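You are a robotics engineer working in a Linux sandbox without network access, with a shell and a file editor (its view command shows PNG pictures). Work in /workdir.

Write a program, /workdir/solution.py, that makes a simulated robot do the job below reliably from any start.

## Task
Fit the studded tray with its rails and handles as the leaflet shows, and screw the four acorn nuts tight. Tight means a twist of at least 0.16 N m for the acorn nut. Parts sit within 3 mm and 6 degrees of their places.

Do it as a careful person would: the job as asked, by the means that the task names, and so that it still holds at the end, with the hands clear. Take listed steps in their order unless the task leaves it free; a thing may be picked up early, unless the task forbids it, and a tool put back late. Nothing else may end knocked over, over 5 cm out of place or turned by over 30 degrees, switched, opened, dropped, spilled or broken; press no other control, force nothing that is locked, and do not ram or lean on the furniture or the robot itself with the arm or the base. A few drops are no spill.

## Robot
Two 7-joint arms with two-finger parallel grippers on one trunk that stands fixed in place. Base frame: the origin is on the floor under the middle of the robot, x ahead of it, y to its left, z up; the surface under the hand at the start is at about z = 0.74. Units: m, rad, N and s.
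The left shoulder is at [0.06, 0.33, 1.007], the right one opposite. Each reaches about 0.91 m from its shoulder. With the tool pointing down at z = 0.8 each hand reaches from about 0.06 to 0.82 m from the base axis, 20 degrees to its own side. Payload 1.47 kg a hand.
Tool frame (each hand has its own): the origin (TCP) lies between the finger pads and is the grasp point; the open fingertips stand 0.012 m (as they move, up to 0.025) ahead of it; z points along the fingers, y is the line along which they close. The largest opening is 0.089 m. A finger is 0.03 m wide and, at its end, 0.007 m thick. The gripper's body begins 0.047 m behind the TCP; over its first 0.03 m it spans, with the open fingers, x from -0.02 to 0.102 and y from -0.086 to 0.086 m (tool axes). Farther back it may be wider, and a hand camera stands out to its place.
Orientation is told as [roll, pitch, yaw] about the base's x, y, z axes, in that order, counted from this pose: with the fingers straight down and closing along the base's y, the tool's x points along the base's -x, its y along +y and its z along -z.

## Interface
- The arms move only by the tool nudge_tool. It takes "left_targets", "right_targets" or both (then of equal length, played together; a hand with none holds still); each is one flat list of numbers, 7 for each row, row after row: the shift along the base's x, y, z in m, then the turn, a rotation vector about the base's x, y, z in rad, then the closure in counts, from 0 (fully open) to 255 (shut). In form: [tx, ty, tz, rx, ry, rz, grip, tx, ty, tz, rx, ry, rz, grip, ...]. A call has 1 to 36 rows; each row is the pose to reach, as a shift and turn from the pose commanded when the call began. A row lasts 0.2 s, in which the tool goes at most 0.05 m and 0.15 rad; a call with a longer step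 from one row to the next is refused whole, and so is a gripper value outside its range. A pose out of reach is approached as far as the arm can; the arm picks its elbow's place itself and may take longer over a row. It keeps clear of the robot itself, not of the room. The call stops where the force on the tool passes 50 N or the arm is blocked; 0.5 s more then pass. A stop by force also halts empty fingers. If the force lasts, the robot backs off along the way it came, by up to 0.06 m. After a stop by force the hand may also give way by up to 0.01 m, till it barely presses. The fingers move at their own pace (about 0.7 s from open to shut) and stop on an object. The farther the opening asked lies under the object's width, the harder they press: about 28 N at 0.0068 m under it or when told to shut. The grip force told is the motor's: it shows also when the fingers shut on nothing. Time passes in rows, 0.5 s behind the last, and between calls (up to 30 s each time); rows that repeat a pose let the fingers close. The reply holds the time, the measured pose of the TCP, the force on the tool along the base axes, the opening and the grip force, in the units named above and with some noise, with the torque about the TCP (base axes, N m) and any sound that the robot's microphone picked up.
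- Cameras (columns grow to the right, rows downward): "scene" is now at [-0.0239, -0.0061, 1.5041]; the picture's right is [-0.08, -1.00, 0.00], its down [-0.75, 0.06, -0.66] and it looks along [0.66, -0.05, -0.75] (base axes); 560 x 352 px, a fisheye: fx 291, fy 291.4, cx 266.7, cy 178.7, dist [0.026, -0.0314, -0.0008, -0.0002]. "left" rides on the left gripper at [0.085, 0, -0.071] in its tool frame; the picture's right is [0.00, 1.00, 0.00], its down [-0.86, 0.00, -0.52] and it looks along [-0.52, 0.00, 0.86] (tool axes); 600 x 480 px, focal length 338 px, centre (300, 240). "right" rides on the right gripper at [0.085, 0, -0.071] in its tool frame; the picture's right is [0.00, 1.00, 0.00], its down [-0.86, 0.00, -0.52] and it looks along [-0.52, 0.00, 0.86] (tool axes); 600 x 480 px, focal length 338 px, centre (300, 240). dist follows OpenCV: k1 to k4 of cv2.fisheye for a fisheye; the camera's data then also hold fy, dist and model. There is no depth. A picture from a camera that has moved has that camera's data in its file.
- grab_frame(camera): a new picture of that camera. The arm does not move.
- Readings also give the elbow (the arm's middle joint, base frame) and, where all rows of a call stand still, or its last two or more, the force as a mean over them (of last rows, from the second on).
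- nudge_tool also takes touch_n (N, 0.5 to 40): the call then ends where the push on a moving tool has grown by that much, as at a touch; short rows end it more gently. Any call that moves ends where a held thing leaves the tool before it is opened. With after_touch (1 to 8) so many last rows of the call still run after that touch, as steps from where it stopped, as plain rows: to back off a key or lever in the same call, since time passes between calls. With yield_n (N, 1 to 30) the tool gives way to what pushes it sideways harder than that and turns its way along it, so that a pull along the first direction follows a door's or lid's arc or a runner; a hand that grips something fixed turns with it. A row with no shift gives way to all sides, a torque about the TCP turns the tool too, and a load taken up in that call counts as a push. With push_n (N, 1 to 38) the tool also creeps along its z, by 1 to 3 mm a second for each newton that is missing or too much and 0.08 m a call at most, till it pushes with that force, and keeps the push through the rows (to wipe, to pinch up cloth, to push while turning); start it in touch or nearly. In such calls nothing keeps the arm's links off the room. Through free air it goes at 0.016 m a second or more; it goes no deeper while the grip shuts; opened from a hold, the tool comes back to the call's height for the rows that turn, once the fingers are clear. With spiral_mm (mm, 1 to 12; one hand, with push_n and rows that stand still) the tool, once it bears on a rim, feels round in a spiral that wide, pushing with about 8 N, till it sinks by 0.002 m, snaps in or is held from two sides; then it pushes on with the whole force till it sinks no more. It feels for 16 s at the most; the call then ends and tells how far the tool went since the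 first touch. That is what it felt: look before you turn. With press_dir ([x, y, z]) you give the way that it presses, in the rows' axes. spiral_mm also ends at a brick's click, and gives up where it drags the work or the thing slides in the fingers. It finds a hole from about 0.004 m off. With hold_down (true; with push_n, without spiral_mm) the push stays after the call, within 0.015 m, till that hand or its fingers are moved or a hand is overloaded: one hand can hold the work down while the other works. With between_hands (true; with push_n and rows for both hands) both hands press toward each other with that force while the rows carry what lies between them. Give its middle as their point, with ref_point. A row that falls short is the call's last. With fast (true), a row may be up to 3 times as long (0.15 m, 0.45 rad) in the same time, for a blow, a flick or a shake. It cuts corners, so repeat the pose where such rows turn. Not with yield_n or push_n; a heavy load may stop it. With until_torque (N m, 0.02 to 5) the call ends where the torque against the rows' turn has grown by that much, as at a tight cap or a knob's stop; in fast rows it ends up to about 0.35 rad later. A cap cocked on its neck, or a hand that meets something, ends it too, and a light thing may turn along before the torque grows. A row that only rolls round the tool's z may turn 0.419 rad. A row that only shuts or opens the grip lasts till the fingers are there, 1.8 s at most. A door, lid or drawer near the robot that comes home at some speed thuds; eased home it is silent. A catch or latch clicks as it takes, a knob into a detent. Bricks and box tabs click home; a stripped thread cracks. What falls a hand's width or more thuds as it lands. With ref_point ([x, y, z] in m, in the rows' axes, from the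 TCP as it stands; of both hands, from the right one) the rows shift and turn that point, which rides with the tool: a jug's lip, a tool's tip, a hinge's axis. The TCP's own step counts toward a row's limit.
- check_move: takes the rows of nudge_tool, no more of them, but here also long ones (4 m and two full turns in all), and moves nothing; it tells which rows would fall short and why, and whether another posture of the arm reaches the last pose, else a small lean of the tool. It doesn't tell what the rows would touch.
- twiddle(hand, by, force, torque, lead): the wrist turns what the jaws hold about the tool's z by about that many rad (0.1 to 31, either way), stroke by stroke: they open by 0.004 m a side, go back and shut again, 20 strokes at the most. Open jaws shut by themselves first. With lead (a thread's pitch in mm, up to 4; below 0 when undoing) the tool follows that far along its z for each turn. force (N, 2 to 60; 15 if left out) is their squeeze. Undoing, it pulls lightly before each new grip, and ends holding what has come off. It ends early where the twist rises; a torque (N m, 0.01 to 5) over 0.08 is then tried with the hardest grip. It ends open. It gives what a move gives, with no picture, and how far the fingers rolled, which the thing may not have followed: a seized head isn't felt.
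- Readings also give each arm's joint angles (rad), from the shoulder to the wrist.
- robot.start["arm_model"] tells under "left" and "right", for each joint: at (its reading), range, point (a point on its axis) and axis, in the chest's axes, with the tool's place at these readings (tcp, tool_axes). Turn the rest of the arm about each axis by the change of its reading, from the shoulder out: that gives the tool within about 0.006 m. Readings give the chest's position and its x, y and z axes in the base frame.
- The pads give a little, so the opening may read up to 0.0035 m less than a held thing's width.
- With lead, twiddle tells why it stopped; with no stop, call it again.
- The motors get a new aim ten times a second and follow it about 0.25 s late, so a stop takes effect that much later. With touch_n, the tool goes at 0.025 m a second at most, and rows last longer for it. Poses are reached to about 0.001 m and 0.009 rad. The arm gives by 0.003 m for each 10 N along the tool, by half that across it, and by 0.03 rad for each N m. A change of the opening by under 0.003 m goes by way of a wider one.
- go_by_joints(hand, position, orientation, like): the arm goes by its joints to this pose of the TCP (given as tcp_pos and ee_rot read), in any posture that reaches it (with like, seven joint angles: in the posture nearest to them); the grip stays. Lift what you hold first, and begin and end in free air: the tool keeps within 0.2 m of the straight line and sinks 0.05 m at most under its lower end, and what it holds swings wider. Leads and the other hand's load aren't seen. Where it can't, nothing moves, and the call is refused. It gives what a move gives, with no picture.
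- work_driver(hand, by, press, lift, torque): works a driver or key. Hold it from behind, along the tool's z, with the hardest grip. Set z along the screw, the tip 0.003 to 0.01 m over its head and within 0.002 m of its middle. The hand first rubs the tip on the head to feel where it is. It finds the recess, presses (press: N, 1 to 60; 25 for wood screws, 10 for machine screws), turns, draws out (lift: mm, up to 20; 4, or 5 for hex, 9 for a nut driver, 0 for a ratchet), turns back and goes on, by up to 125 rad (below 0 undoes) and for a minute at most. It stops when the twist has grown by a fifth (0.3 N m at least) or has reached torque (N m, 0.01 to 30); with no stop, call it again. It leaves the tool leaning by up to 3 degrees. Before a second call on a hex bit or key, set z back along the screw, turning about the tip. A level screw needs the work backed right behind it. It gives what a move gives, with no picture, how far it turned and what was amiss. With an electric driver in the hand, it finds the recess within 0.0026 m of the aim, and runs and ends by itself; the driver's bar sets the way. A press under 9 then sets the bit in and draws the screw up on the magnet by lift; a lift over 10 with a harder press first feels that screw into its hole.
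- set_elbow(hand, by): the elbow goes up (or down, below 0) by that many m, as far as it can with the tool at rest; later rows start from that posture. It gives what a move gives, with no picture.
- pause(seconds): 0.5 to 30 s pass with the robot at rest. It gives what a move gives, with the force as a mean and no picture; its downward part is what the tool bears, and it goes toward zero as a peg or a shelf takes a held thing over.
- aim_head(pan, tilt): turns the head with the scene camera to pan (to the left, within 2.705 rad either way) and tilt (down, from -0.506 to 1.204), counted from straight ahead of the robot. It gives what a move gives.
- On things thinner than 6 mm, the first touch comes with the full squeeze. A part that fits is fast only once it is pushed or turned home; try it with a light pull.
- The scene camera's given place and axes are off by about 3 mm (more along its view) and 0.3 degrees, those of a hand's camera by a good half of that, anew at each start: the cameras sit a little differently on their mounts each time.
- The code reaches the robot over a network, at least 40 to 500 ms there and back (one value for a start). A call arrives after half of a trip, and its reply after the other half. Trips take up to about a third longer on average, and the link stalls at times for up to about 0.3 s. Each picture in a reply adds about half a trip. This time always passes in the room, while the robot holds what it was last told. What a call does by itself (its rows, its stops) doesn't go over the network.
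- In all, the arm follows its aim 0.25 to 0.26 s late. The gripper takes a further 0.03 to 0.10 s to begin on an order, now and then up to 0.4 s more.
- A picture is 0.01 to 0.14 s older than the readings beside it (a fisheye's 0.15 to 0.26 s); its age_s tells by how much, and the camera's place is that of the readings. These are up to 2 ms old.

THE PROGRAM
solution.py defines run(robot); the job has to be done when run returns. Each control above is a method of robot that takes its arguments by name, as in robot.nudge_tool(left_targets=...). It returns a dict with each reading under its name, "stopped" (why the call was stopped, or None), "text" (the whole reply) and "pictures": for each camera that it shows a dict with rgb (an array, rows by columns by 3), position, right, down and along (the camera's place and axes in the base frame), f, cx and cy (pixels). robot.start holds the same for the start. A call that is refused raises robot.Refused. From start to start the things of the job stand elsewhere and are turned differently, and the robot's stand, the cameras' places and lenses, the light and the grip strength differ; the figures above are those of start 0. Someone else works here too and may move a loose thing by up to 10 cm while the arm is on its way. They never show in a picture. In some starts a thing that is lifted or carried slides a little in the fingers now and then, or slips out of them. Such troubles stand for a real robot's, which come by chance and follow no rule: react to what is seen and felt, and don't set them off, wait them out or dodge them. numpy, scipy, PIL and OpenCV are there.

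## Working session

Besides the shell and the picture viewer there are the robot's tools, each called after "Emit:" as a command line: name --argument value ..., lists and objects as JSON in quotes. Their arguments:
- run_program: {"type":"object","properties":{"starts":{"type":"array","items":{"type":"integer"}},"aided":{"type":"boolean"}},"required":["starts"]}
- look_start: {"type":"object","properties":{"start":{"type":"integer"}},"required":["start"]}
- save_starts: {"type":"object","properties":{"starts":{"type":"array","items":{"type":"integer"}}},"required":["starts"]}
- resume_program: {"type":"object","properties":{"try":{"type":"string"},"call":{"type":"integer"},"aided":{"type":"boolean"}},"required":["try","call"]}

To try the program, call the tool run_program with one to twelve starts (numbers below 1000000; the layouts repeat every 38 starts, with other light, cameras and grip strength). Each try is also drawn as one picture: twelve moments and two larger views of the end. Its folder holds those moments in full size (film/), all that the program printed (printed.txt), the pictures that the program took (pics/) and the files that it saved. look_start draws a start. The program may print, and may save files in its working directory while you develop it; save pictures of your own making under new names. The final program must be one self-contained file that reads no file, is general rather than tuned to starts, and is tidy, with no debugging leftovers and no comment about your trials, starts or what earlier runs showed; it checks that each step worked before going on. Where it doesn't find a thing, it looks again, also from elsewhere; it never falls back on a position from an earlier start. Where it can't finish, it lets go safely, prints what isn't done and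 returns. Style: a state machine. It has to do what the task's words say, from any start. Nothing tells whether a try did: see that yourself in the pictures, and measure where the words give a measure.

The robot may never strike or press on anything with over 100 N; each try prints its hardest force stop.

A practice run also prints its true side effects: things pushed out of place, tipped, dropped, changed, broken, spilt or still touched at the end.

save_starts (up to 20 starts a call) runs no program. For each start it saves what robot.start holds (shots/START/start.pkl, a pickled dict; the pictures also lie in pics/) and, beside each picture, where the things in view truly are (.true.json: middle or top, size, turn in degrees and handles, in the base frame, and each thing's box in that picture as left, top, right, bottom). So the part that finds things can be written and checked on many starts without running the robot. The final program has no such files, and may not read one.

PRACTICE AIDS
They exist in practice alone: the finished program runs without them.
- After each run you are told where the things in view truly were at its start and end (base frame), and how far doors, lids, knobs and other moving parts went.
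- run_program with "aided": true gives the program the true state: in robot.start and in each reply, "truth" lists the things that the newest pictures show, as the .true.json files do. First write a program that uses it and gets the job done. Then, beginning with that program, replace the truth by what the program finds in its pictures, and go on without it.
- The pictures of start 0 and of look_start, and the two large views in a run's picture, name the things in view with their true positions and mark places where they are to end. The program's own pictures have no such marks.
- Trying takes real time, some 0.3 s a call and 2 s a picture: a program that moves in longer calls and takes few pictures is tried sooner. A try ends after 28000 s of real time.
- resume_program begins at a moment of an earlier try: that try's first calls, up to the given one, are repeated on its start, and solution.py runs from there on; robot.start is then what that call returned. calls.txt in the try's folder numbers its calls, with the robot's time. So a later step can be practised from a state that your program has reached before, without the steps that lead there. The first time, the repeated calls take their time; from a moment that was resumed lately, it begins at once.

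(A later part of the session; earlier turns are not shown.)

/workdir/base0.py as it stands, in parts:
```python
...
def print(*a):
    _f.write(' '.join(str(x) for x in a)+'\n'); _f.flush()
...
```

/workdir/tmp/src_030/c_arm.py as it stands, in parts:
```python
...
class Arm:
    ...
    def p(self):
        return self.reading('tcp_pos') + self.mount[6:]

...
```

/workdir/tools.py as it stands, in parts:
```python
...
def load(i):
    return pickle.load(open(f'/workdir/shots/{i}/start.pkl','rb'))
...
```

```bash
cd /workdir && cat > tmp/m30.py <<'EOF'
import numpy as np
from scipy.optimize import least_squares
# true end places as reported: tray (x,y,yaw), balusters, rails (x,y,yaw), handles (x,y,yaw), nuts; in mm
E={380:((585,-19,-92),[(517,103),(661,99)],[(657,-21,-92),(514,-17,-92)],[(589,101,178),(581,-139,-2)],[(661,98),(517,103),(653,-142),(509,-137)]),
381:((505,104,86),[(569,-20),(585,219),(425,-10),(441,229)],[(576,99,-94),(434,109,-94)],[(496,-15,-4),(513,225,176)],[(569,-20),(425,-10),(585,219),(442,229)]),
383:((515,105,-93),[(449,228),(581,-19),(437,-13),(592,222)],[(587,102,87),(443,107,-93)],[(520,224,-3),(509,-15,177)],[(437,-12),(449,228),(593,221),(581,-19)]),
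386:((577,26,-11),[(446,-22),(474,120),(682,-68)],[(590,97,169),(564,-44,169)],[(459,50,-101),(695,4,-101)],[(446,-22),(681,-67),(473,120)]),
388:((465,86,-9),[(573,-4),(358,175),(336,33),(595,137)],[(454,14,-9),(477,156,-9)],[(346,104,81),(584,67,-99)],[(595,138),(336,34),(573,-4),(358,176)]),
389:((580,130,-94),[(517,254),(660,245)],[(508,134,-94),(652,125,-94)],[(588,249,-4),(573,10,-4)],[(516,254),(644,5),(660,245),(501,14)]),
393:((483,72,-94),[(564,186),(420,198)],[(411,78,-94),(555,66,86)],[(474,-48,-4),(492,191,-4)],[(402,-42),(564,186),(546,-53),(420,197)]),
395:((412,-5,-6),[(285,-64),(539,52),(300,80),(524,-90)],[(404,-77,173),(420,66,-6)],[(532,-18,83),(293,7,84)],[(523,-90),(285,-64),(300,80),(539,53)]),
399:((626,81,-94),[(691,-44),(561,205),(706,197),(547,-34)],[(698,77,-94),(554,85,-94)],[(634,200,176),(619,-40,-4)],[(562,205),(690,-44),(706,196),(546,-34)]),
400:((627,25,-94),[(547,-90),(563,149),(691,-100),(706,140)],[(555,29,-94),(698,21,-94)],[(635,144,176),(619,-95,-4)],[(691,-99),(706,141),(563,150),(547,-90)])}
S0={380:(585,-20,-90),381:(509,102,89),383:(517,105,-87),386:(554,41,-15),388:(449,85,-6),389:(585,130,-90),393:(485,73,-89),395:(395,4,9),399:(635,80,-90),400:(637,24,-89)}
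for s,((x,y,a),B,R,H,N) in E.items():
    c,n=np.cos(np.radians(a)),np.sin(np.radians(a)); loc=lambda p:np.abs([c*(p[0]-x)+n*(p[1]-y),-n*(p[0]-x)+c*(p[1]-y)])
    d=[np.linalg.norm(loc(p)-g) for P,g in((B,(120,72)),(N,(120,72)),(R,(0,72)),(H,(120,0))) for p in P]
    t=[abs((p[2]-a-o+90)%180-90) for P,o in((R,0),(H,90)) for p in P]
    print(s,'listed',len(d),'of 12; worst %.1f mm, %d deg;'%(max(d),max(t)),'tray moved %.0f mm, %d deg'%(np.hypot(x-S0[s][0],y-S0[s][1]),abs(a-S0[s][2])))
EOF
python tmp/m30.py; ls runs/030_start386 runs/030_start386/film
```

```text
380 listed 10 of 12; worst 1.1 mm, 0 deg; tray moved 1 mm, 2 deg
381 listed 12 of 12; worst 1.3 mm, 0 deg; tray moved 4 mm, 3 deg
383 listed 12 of 12; worst 1.9 mm, 0 deg; tray moved 2 mm, 6 deg
386 listed 10 of 12; worst 1.1 mm, 0 deg; tray moved 27 mm, 4 deg
388 listed 12 of 12; worst 1.4 mm, 0 deg; tray moved 16 mm, 3 deg
389 listed 10 of 12; worst 1.8 mm, 0 deg; tray moved 5 mm, 4 deg
393 listed 10 of 12; worst 1.3 mm, 0 deg; tray moved 2 mm, 5 deg
395 listed 12 of 12; worst 2.1 mm, 1 deg; tray moved 19 mm, 15 deg
399 listed 12 of 12; worst 1.9 mm, 0 deg; tray moved 9 mm, 4 deg
400 listed 12 of 12; worst 1.8 mm, 0 deg; tray moved 10 mm, 5 deg
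runs/030_start386:
calls.txt
film
film.png
pics
printed.txt
solution.py

runs/030_start386/film:
00_0s.png
01_50s.png
02_132s.png
03_210s.png
04_332s.png
05_516s.png
06_762s.png
07_933s.png
08_1150s.png
09_1415s.png
10_1940s.png
11_2185s.png
```

View /workdir/runs/030_start386/film.png

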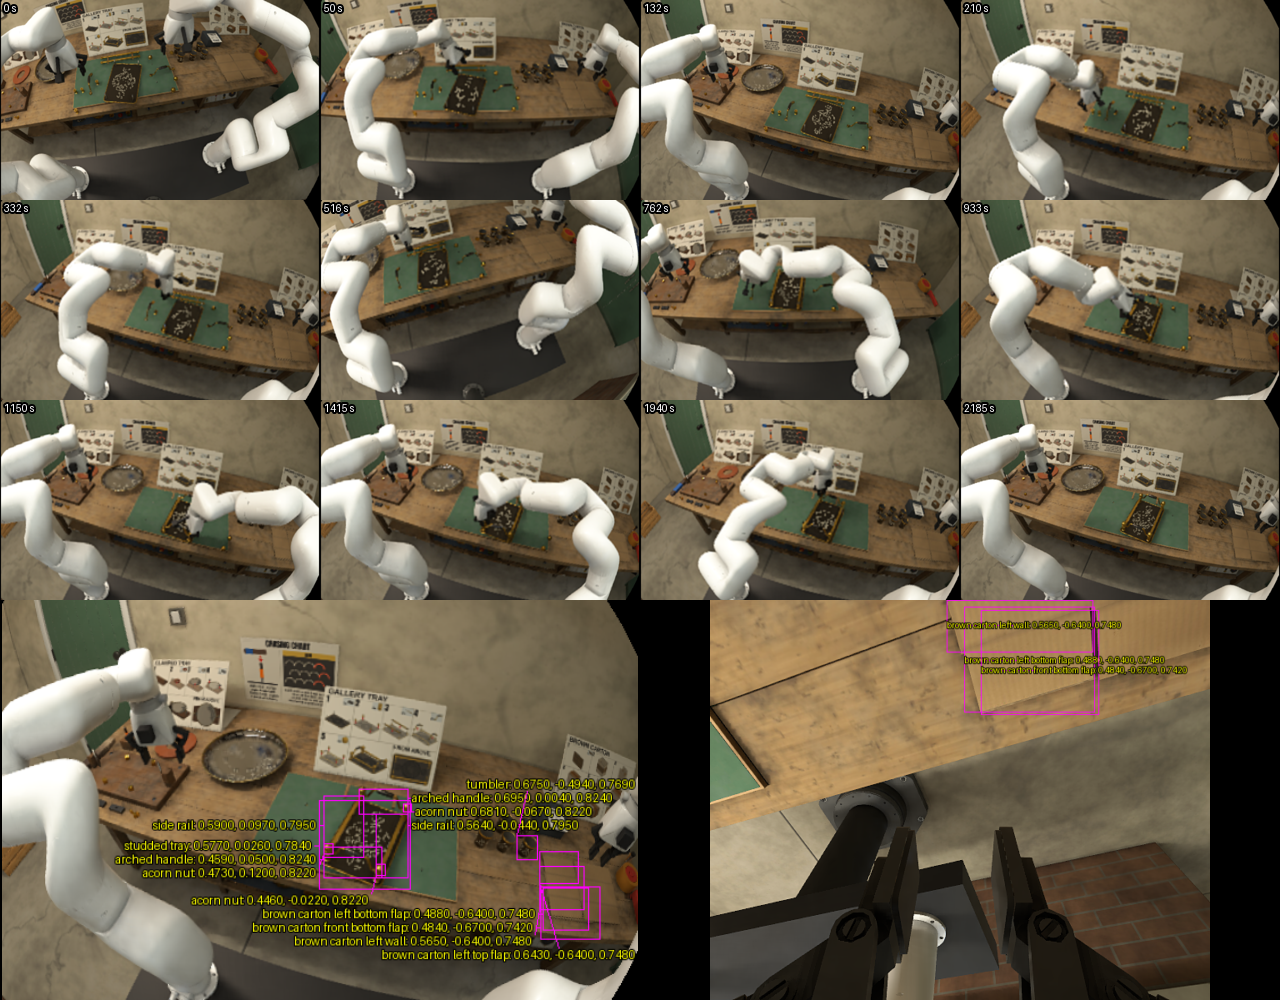

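```bash
cd /workdir && cat > tmp/e30.py <<'EOF'
import glob,json,re,cv2,numpy as np
T={386:(577,26,-11),380:(585,-19,-92),389:(580,130,-94),393:(483,72,-94)}
rows=[]
for s,(x,y,a) in T.items():
    F=sorted([f for f in glob.glob(f'/workdir/runs/030_start{s}/pics/*.png') if 'scene' not in f],key=lambda f:int(re.search(r'/(\d+)_[a-z]+\.png',f)[1]))[-12:]
    c,n=np.cos(np.radians(a)),np.sin(np.radians(a)); row=[]
    for u,v in((120,72),(120,-72),(-120,-72),(-120,72)):
        P=np.array([x+c*u-n*v,y+n*u+c*v,798])/1000; best=None
        for k,f in enumerate(F):
            j=json.load(open(f[:-3]+'json')); A=np.array([j['right'],j['down'],j['along']]); l=A@(P-j['position'])
            if l[2]<0.03: continue
            px=np.array([j['cx'],j['cy']])+j['f']*l[:2]/l[2]; d=np.array(j['position'])-P; slant=np.hypot(*d[:2])/np.linalg.norm(d)
            if 25<px[0]<575 and 25<px[1]<330:
                sc=slant+1.0*(k>=len(F)-5)
                if best is None or sc>best[0]: best=(sc,f,px,j['f']/l[2],A)
        if best is None: row.append(np.zeros((260,260,3),np.uint8)); continue
        _,f,px,k,A=best; im=cv2.imread(f); h=int(0.06*k)
        crop=cv2.resize(cv2.getRectSubPix(im,(2*h,2*h),tuple(map(float,px))),(260,260),interpolation=cv2.INTER_CUBIC)
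        cv2.putText(crop,f"{s} {f.split('/')[-1][:-4]}",(4,16),0,0.5,(255,255,255),1); row.append(crop)
    rows.append(np.hstack(row))
cv2.imwrite('/workdir/tmp/e30.png',np.vstack(rows))
EOF
python tmp/e30.py
```

```text
(no output)
```

View /workdir/tmp/e30.png

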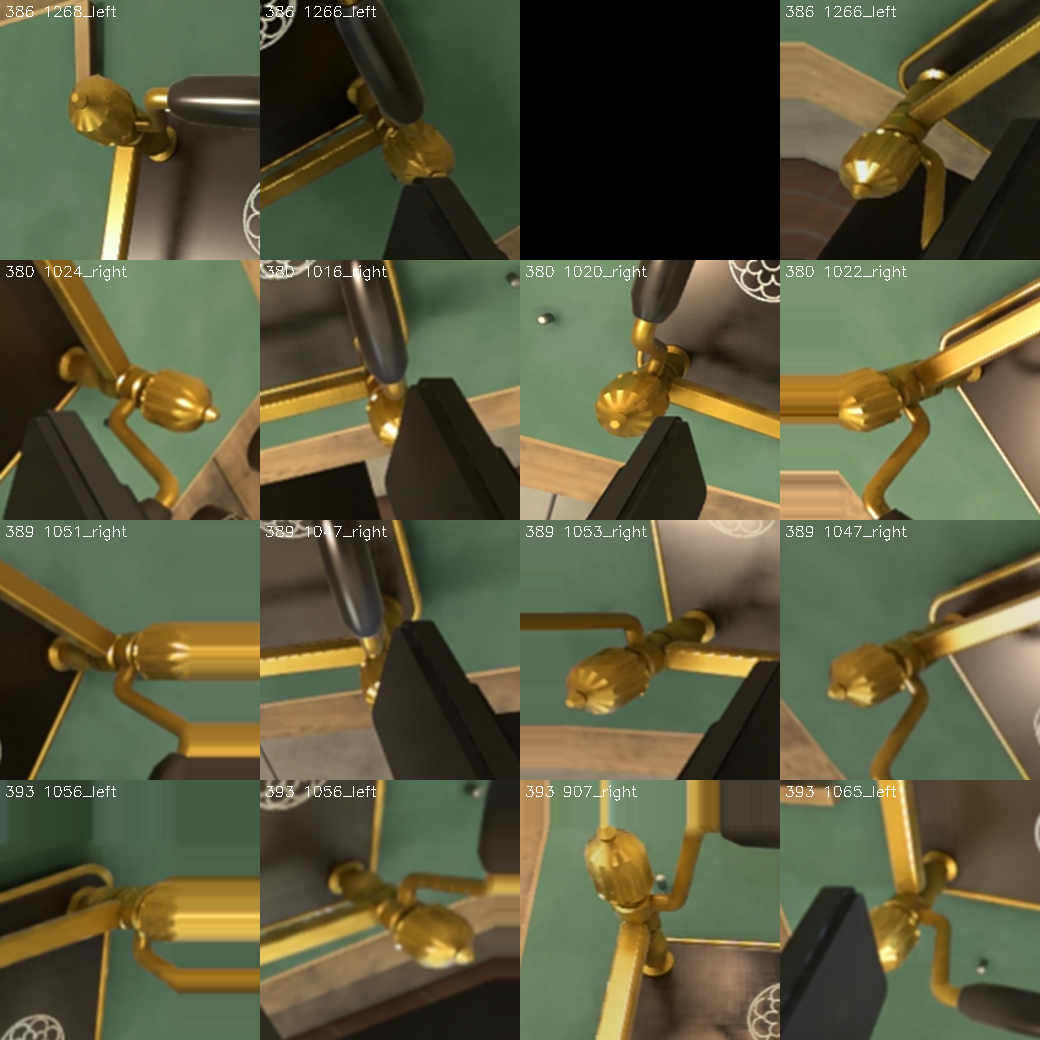

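```bash
cd /workdir; python - <<'EOF'
import glob,pickle,numpy as np
T=[pickle.load(open(f,'rb')) for f in glob.glob('/workdir/shots/*/start.pkl')]
z=np.array([s[h+'_wrist_torque'] for s in T for h in('left','right')]); print(len(z),'unloaded readings: mean',z.mean(0).round(4),'sd',z.std(0).round(4))
EOF
for d in runs/02[347]_* runs/029*; do g=$(grep twists $d/log.txt | grep -o 'G [0-9.]*' | awk '{s+=$2;n++} END {if(n) printf "%.1f", s/n}'); [ -n "$g" ] && echo -n "${d#runs/}:$g "; done
```

```text
156 unloaded readings: mean [ 0.0005 -0.0016 -0.0011] sd [0.0192 0.0218 0.0191]
023_start11:28.2 023_start16:27.9 023_start18:27.9 023_start21:21.5 023_start24:27.5 023_start25:27.6 023_start3:20.9 023_start50:21.6 023_start7:27.7 023_start74:20.7 027_start116:20.6 027_start118:27.5 027_start119:27.6 027_start131:23.8 027_start137:25.7 027_start141:27.8 027_start142:27.8 027_start145:27.6 027_start147:20.9 027_start151:27.9 029_start116:20.6 029_start118:27.4 029_start131:23.5 029_start145:28.0 
```

```bash
cd /workdir && for d in 027_start116 027_start147 023_start74 027_start119; do echo "## $d"; grep 'twists\|snug' runs/$d/log.txt | tr -s ' ' | cut -c1-120; done; echo; grep '  X ' runs/022_start53/log.txt | cut -c1-75 | head -60
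```

```text
## 027_start116
 snug after 31 0.2500
 twists [ 0.11 0.08 0.25 0.15 0.1 0.15 0.21 0.09 -0.04 0.08] G 20.5 
 twists [0.14 0.17 0.24 0.24 0.15 0.13 0.29 0.22 0.19 0.08] G 20.5 
 snug after 31 0.1400
 twists [0.16 0.13 0.09 0.08 0.22 0.19 0.15 0.22 0.32 0.25] G 20.8 
 twists [0.11 0.24 0.23 0.15 0.16 0.22 0.21 0.14 0.27 0.31] G 19.5 
 snug after 31 0.1300
 twists [0.12 0.17 0.27 0.12 0.12 0.2 0.24 0.17 0.14 0.25] G 21.4 
 twists [0.25 0.14 0.24 0.17 0.21 0.08 0.23 0.26 0.17 0.16] G 21.1 
 snug after 31 0.1300
 twists [0.14 0.22 0.25 0.16 0.13 0.23 0.25 0.2 0.1 0.22] G 20.8 
 twists [0.17 0.12 0.21 0.22 0.16 0.08 0.25 0.21 0.2 0.11] G 20.6 
## 027_start147
 snug after 31 0.1700
 twists [0.21 0.17 0.07 0.22 0.27 0.12 0.15 0.17 0.18 0.16] G 21.6 
 twists [0.26 0.2 0.17 0.23 0.28 0.24 0.07 0.15 0.28 0.22] G 21.1 
 snug after 31 0.2100
 twists [0.17 0.16 0.19 0.19 0.08 0.14 0.25 0.22 0.15 0.2 ] G 21.4 
 twists [0.2 0.14 0.08 0.24 0.16 0.18 0.24 0.17 0.19 0.13] G 21.0 
 snug after 32 0.1300
 twists [ 0.24 0.19 0.09 -0.01 0.2 0.1 0.08 0.09 0.2 0.08] G 21.3 
 twists [0.08 0.14 0.14 0.05 0.08 0.11 0.08 0. 0.1 0.08] G 21.2 
 twists [-0.05 0.15 0.11 0.08 0.11 0.17 0.12 0.11 0.06 0.21] G 21.1 
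 twists [ 0.05 0.18 0.11 0.06 -0.01 0.21 0.13 0.07 0.02 0.22] G 20.5 
 snug after 31 0.2200
 twists [0.13 0.21 0.13 0.12 0.06 0.19 0.08 0.04 0.19 0.15] G 20.7 
 twists [0.07 0.17 0.15 0.11 0.06 0.16 0.14 0.09 0.05 0.18] G 20.2 
 snug after 1 0.1400
 twists [0.17 0.1 0.14 0.16 0.13 0.06 0.15 0.2 0.14 0.08] G 20.5 
 twists [0.25 0.17 0.23 0.28 0.19 0.2 0.22 0.22 0.27 0.15] G 19.8 
## 023_start74
 snug after 31 0.1000
 twists [0.19 0.11 0.13 0.22 0.1 0.09 0.17 0.2 0.14 0.07] G 20.9 yaw 45.0 z 0.8220
 twists [0.17 0.16 0.11 0.14 0.16 0.15 0.13 0.24 0.18 0.14] G 20.7 yaw 41.0 z 0.8220
 snug after 31 0.1100
 twists [0.03 0.14 0.08 0.04 0.05 0.19 0.1 0.04 0.26 0.23] G 20.6 yaw -103.0 z 0.8220
 twists [0.17 0.14 0.25 0.12 0.14 0.23 0.19 0.17 0.1 0.35] G 21.0 yaw -107.0 z 0.8220
 snug after 32 0.1200
 twists [0.12 0.24 0.17 0.13 0.16 0.23 0.12 0.18 0.16 0.16] G 20.1 yaw 10.0 z 0.8220
 twists [0.17 0.17 0.18 0.14 0.18 0.25 0.19 0.1 0.2 0.17] G 20.5 yaw 5.0 z 0.8220
 snug after 32 0.1300
 twists [0.06 0.14 0.1 0.04 0.2 0.15 0.07 0.13 0.1 0.08] G 20.8 yaw -11.0 z 0.8220
 twists [0.05 0.08 0.16 0.11 0.12 0.14 0.09 0.03 0.2 0.15] G 20.6 yaw -16.0 z 0.8220
 twists [ 0.07 0.06 0.17 0.1 0.01 0.22 0.09 -0.01 0.14 0.15] G 21.3 yaw -17.0 z 0.8220
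## 027_start119
 snug after 31 0.0900
 twists [0.21 0.11 0.18 0.23 0.08 0.06 0.21 0.18 0.12 0.09] G 27.9 
 twists [0.23 0.2 0.07 0.16 0.25 0.1 0.08 0.23 0.24 0.44] G 27.3 
 snug after 31 0.2700
 twists [0.12 0.15 0.3 0.14 0.12 0.18 0.23 0.16 0.04 0.22] G 27.9 
 twists [0.19 0.09 0.29 0.23 0.15 0.24 0.23 0.15 0.13 0.2 ] G 27.7 
 snug after 31 0.0900
 twists [0.24 0.17 0.03 0.07 0.18 0.17 0.14 0.25 0.22 0.12] G 27.7 
 twists [0.1 0.31 0.21 0.32 0.29 0.24 0.22 0.31 0.26 0.19] G 27.0 
 snug after 4 0.1100
 twists [-0.01 -0.01 0.02 0.01 0.02 0.01 0.02 0.06 0.03 0. ] G 27.0 
 snug after 20 0.2400
 twists [0.21 0.25 0.16 0.09 0.18 0.22 0.07 0.14 0.22 0.26] G 27.9 
 twists [0.22 0.18 0.25 0.32 0.21 0.17 0.3 0.25 0.23 0.21] G 27.6 

  X run24    hand  -34.8 nut   -45.0 z 0.8230 T 0.070 w 0.0249 G 24.4 [0.  
  X shut     hand   34.1 nut   -45.0 z 0.8230 T 0.000 w 0.0245 G 24.8 [ 0.1
  X step     hand   27.5 nut   -51.0 z 0.8230 T -0.040 w 0.0245 G 24.9 [-1.
  X step     hand   20.3 nut   -58.0 z 0.8230 T -0.020 w 0.0245 G 25.1 [-2.
  X step     hand   14.1 nut   -64.0 z 0.8230 T 0.010 w 0.0245 G 25.4 [-1.4
  X step     hand    6.7 nut   -71.0 z 0.8230 T 0.030 w 0.0245 G 24.6 [-3.1
  X step     hand    0.2 nut   -77.0 z 0.8230 T 0.000 w 0.0245 G 25.1 [-2.7
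  X step     hand   -6.9 nut   -84.0 z 0.8230 T 0.010 w 0.0245 G 24.8 [-1.3
  X step     hand  -13.6 nut   -91.0 z 0.8230 T 0.010 w 0.0245 G 24.7 [-2.1
  X step     hand  -20.7 nut   -98.0 z 0.8230 T 0.020 w 0.0245 G 24.8 [-0.9
  X step     hand  -27.5 nut  -105.0 z 0.8230 T 0.030 w 0.0245 G 24.5 [-1.9
  X step     hand  -34.4 nut  -111.0 z 0.8230 T 0.060 w 0.0244 G 24.6 [ 1.1
  X shut     hand   34.3 nut  -111.0 z 0.8230 T 0.010 w 0.0252 G 24.9 [ 1.4
  X step     hand   27.6 nut  -117.0 z 0.8230 T 0.000 w 0.0252 G 24.6 [ 0. 
  X step     hand   20.2 nut  -125.0 z 0.8230 T 0.020 w 0.0252 G 24.8 [ 0.9
  X step     hand   14.0 nut  -131.0 z 0.8230 T -0.020 w 0.0252 G 24.9 [-1.
  X step     hand    6.9 nut  -138.0 z 0.8240 T 0.040 w 0.0252 G 24.6 [-1. 
  X step     hand   -0.0 nut  -145.0 z 0.8250 T 0.020 w 0.0252 G 24.4 [-2.4
  X step     hand   -7.2 nut  -152.0 z 0.8240 T -0.010 w 0.0245 G 24.0 [-1.
  X step     hand  -13.3 nut  -158.0 z 0.8240 T 0.000 w 0.0245 G 24.7 [ 0.1
  X step     hand  -20.8 nut  -165.0 z 0.8230 T 0.060 w 0.0245 G 24.7 [ 3.2
  X step     hand  -27.6 nut  -172.0 z 0.8240 T 0.070 w 0.0245 G 24.8 [ 3. 
  X step     hand  -34.4 nut  -179.0 z 0.8240 T -0.010 w 0.0245 G 24.7 [ 2.
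  X shut     hand   34.3 nut  -178.0 z 0.8230 T -0.020 w 0.0250 G 24.3 [-1.
  X step     hand   27.4 nut   175.0 z 0.8230 T 0.020 w 0.0250 G 25.2 [-3.4
  X step     hand   20.9 nut   169.0 z 0.8230 T 0.000 w 0.0243 G 24.9 [-0.4
  X step     hand   13.8 nut   162.0 z 0.8250 T 0.010 w 0.0243 G 24.9 [-2.4
  X step     hand    6.6 nut   155.0 z 0.8240 T 0.020 w 0.0243 G 24.6 [-2.5
  X step     hand   -0.0 nut   149.0 z 0.8250 T 0.030 w 0.0243 G 24.9 [ 1.2
  X step     hand   -6.7 nut   143.0 z 0.8250 T 0.070 w 0.0243 G 25.0 [ 3.3
  X step     hand  -13.8 nut   136.0 z 0.8230 T 0.040 w 0.0243 G 24.6 [ 2.9
  X step     hand  -20.7 nut   129.0 z 0.8240 T 0.020 w 0.0243 G 25.0 [ 2.4
  X step     hand  -27.3 nut   122.0 z 0.8240 T 0.030 w 0.0243 G 24.6 [ 2.1
  X step     hand  -34.3 nut   115.0 z 0.8230 T 0.000 w 0.0243 G 24.9 [ 3.3
  X shut     hand   34.2 nut   116.0 z 0.8230 T -0.030 w 0.0240 G 24.8 [-3.
  X step     hand   27.9 nut   109.0 z 0.8230 T 0.000 w 0.0240 G 25.4 [-2.1
  X step     hand   20.6 nut   102.0 z 0.8230 T 0.050 w 0.0240 G 25.0 [-4.5
  X step     hand   13.7 nut    95.0 z 0.8220 T 0.000 w 0.0240 G 24.8 [-5.3
  X step     hand    7.1 nut    89.0 z 0.8220 T 0.010 w 0.0240 G 24.8 [-5.6
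  X step     hand   -0.0 nut    82.0 z 0.8220 T -0.010 w 0.0240 G 24.8 [-6.
  X step     hand   -6.9 nut    75.0 z 0.8220 T -0.020 w 0.0240 G 24.7 [-4.
  X step     hand  -13.7 nut    68.0 z 0.8220 T 0.020 w 0.0240 G 25.1 [-4.8
  X step     hand  -20.6 nut    61.0 z 0.8220 T -0.010 w 0.0240 G 24.5 [-3.
  X step     hand  -27.5 nut    54.0 z 0.8220 T 0.020 w 0.0240 G 25.4 [-2.6
  X step     hand  -34.2 nut    48.0 z 0.8220 T 0.000 w 0.0240 G 24.7 [1.1 
  X full     hand  -34.4 nut   -17.0 z 0.8220 T 0.030 w 0.0247 G 24.1 [ 1.9
  X full     hand  -34.3 nut   -86.0 z 0.8220 T -0.010 w 0.0243 G 24.0 [2.5
  X full     hand  -34.4 nut  -147.0 z 0.8220 T 0.160 w 0.0247 G 24.9 [ 2. 
  X gap0     hand  -34.0 nut  -151.0 z 0.8220 T 0.230 w 0.0248 G 24.4 [-1.1
  X gap0     hand  -34.4 nut  -155.0 z 0.8220 T 0.220 w 0.0243 G 24.4 [ 1.8
  X gap0     hand  -34.6 nut  -156.0 z 0.8220 T 0.180 w 0.0245 G 24.6 [ 4.1
  X fast     hand  -34.5 nut  -158.0 z 0.8220 T 0.170 w 0.0250 G 25.0 [ 2.6
  X fast     hand  -34.5 nut  -162.0 z 0.8220 T 0.260 w 0.0247 G 25.1 [-0.1
  X dz-3     hand  -34.3 nut  -162.0 z 0.8220 T 0.260 w 0.0248 G 24.4 [ 0.2
  X dz+3     hand  -34.3 nut  -163.0 z 0.8220 T 0.210 w 0.0247 G 25.0 [ 3.2
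  X pre      hand   11.1 nut  -163.0 z 0.8220 T -0.030 w 0.0310 G 0.1 [-0.2
  X twiddle  hand  -12.0 nut  -162.0 z 0.8220 T -0.020 w 0.0380 G 0.3 [-0.8
  X pre      hand   11.2 nut  -162.0 z 0.8220 T 0.020 w 0.0310 G 0.0 [ 0.3 
  X twiddle  hand   -0.6 nut  -163.0 z 0.8220 T 0.020 w 0.0377 G 0.1 [0.2 0
  X open     hand   -0.0 nut  -163.0 z 0.8220 T 0.010 w 0.0307 G 0.0 [ 0.3 
```

```bash
cd /workdir && md5sum solution.py && cp solution.py tmp/solution_030.py
```

```text
eff9c85307f131091ba9d356c5debe1f  solution.py
```

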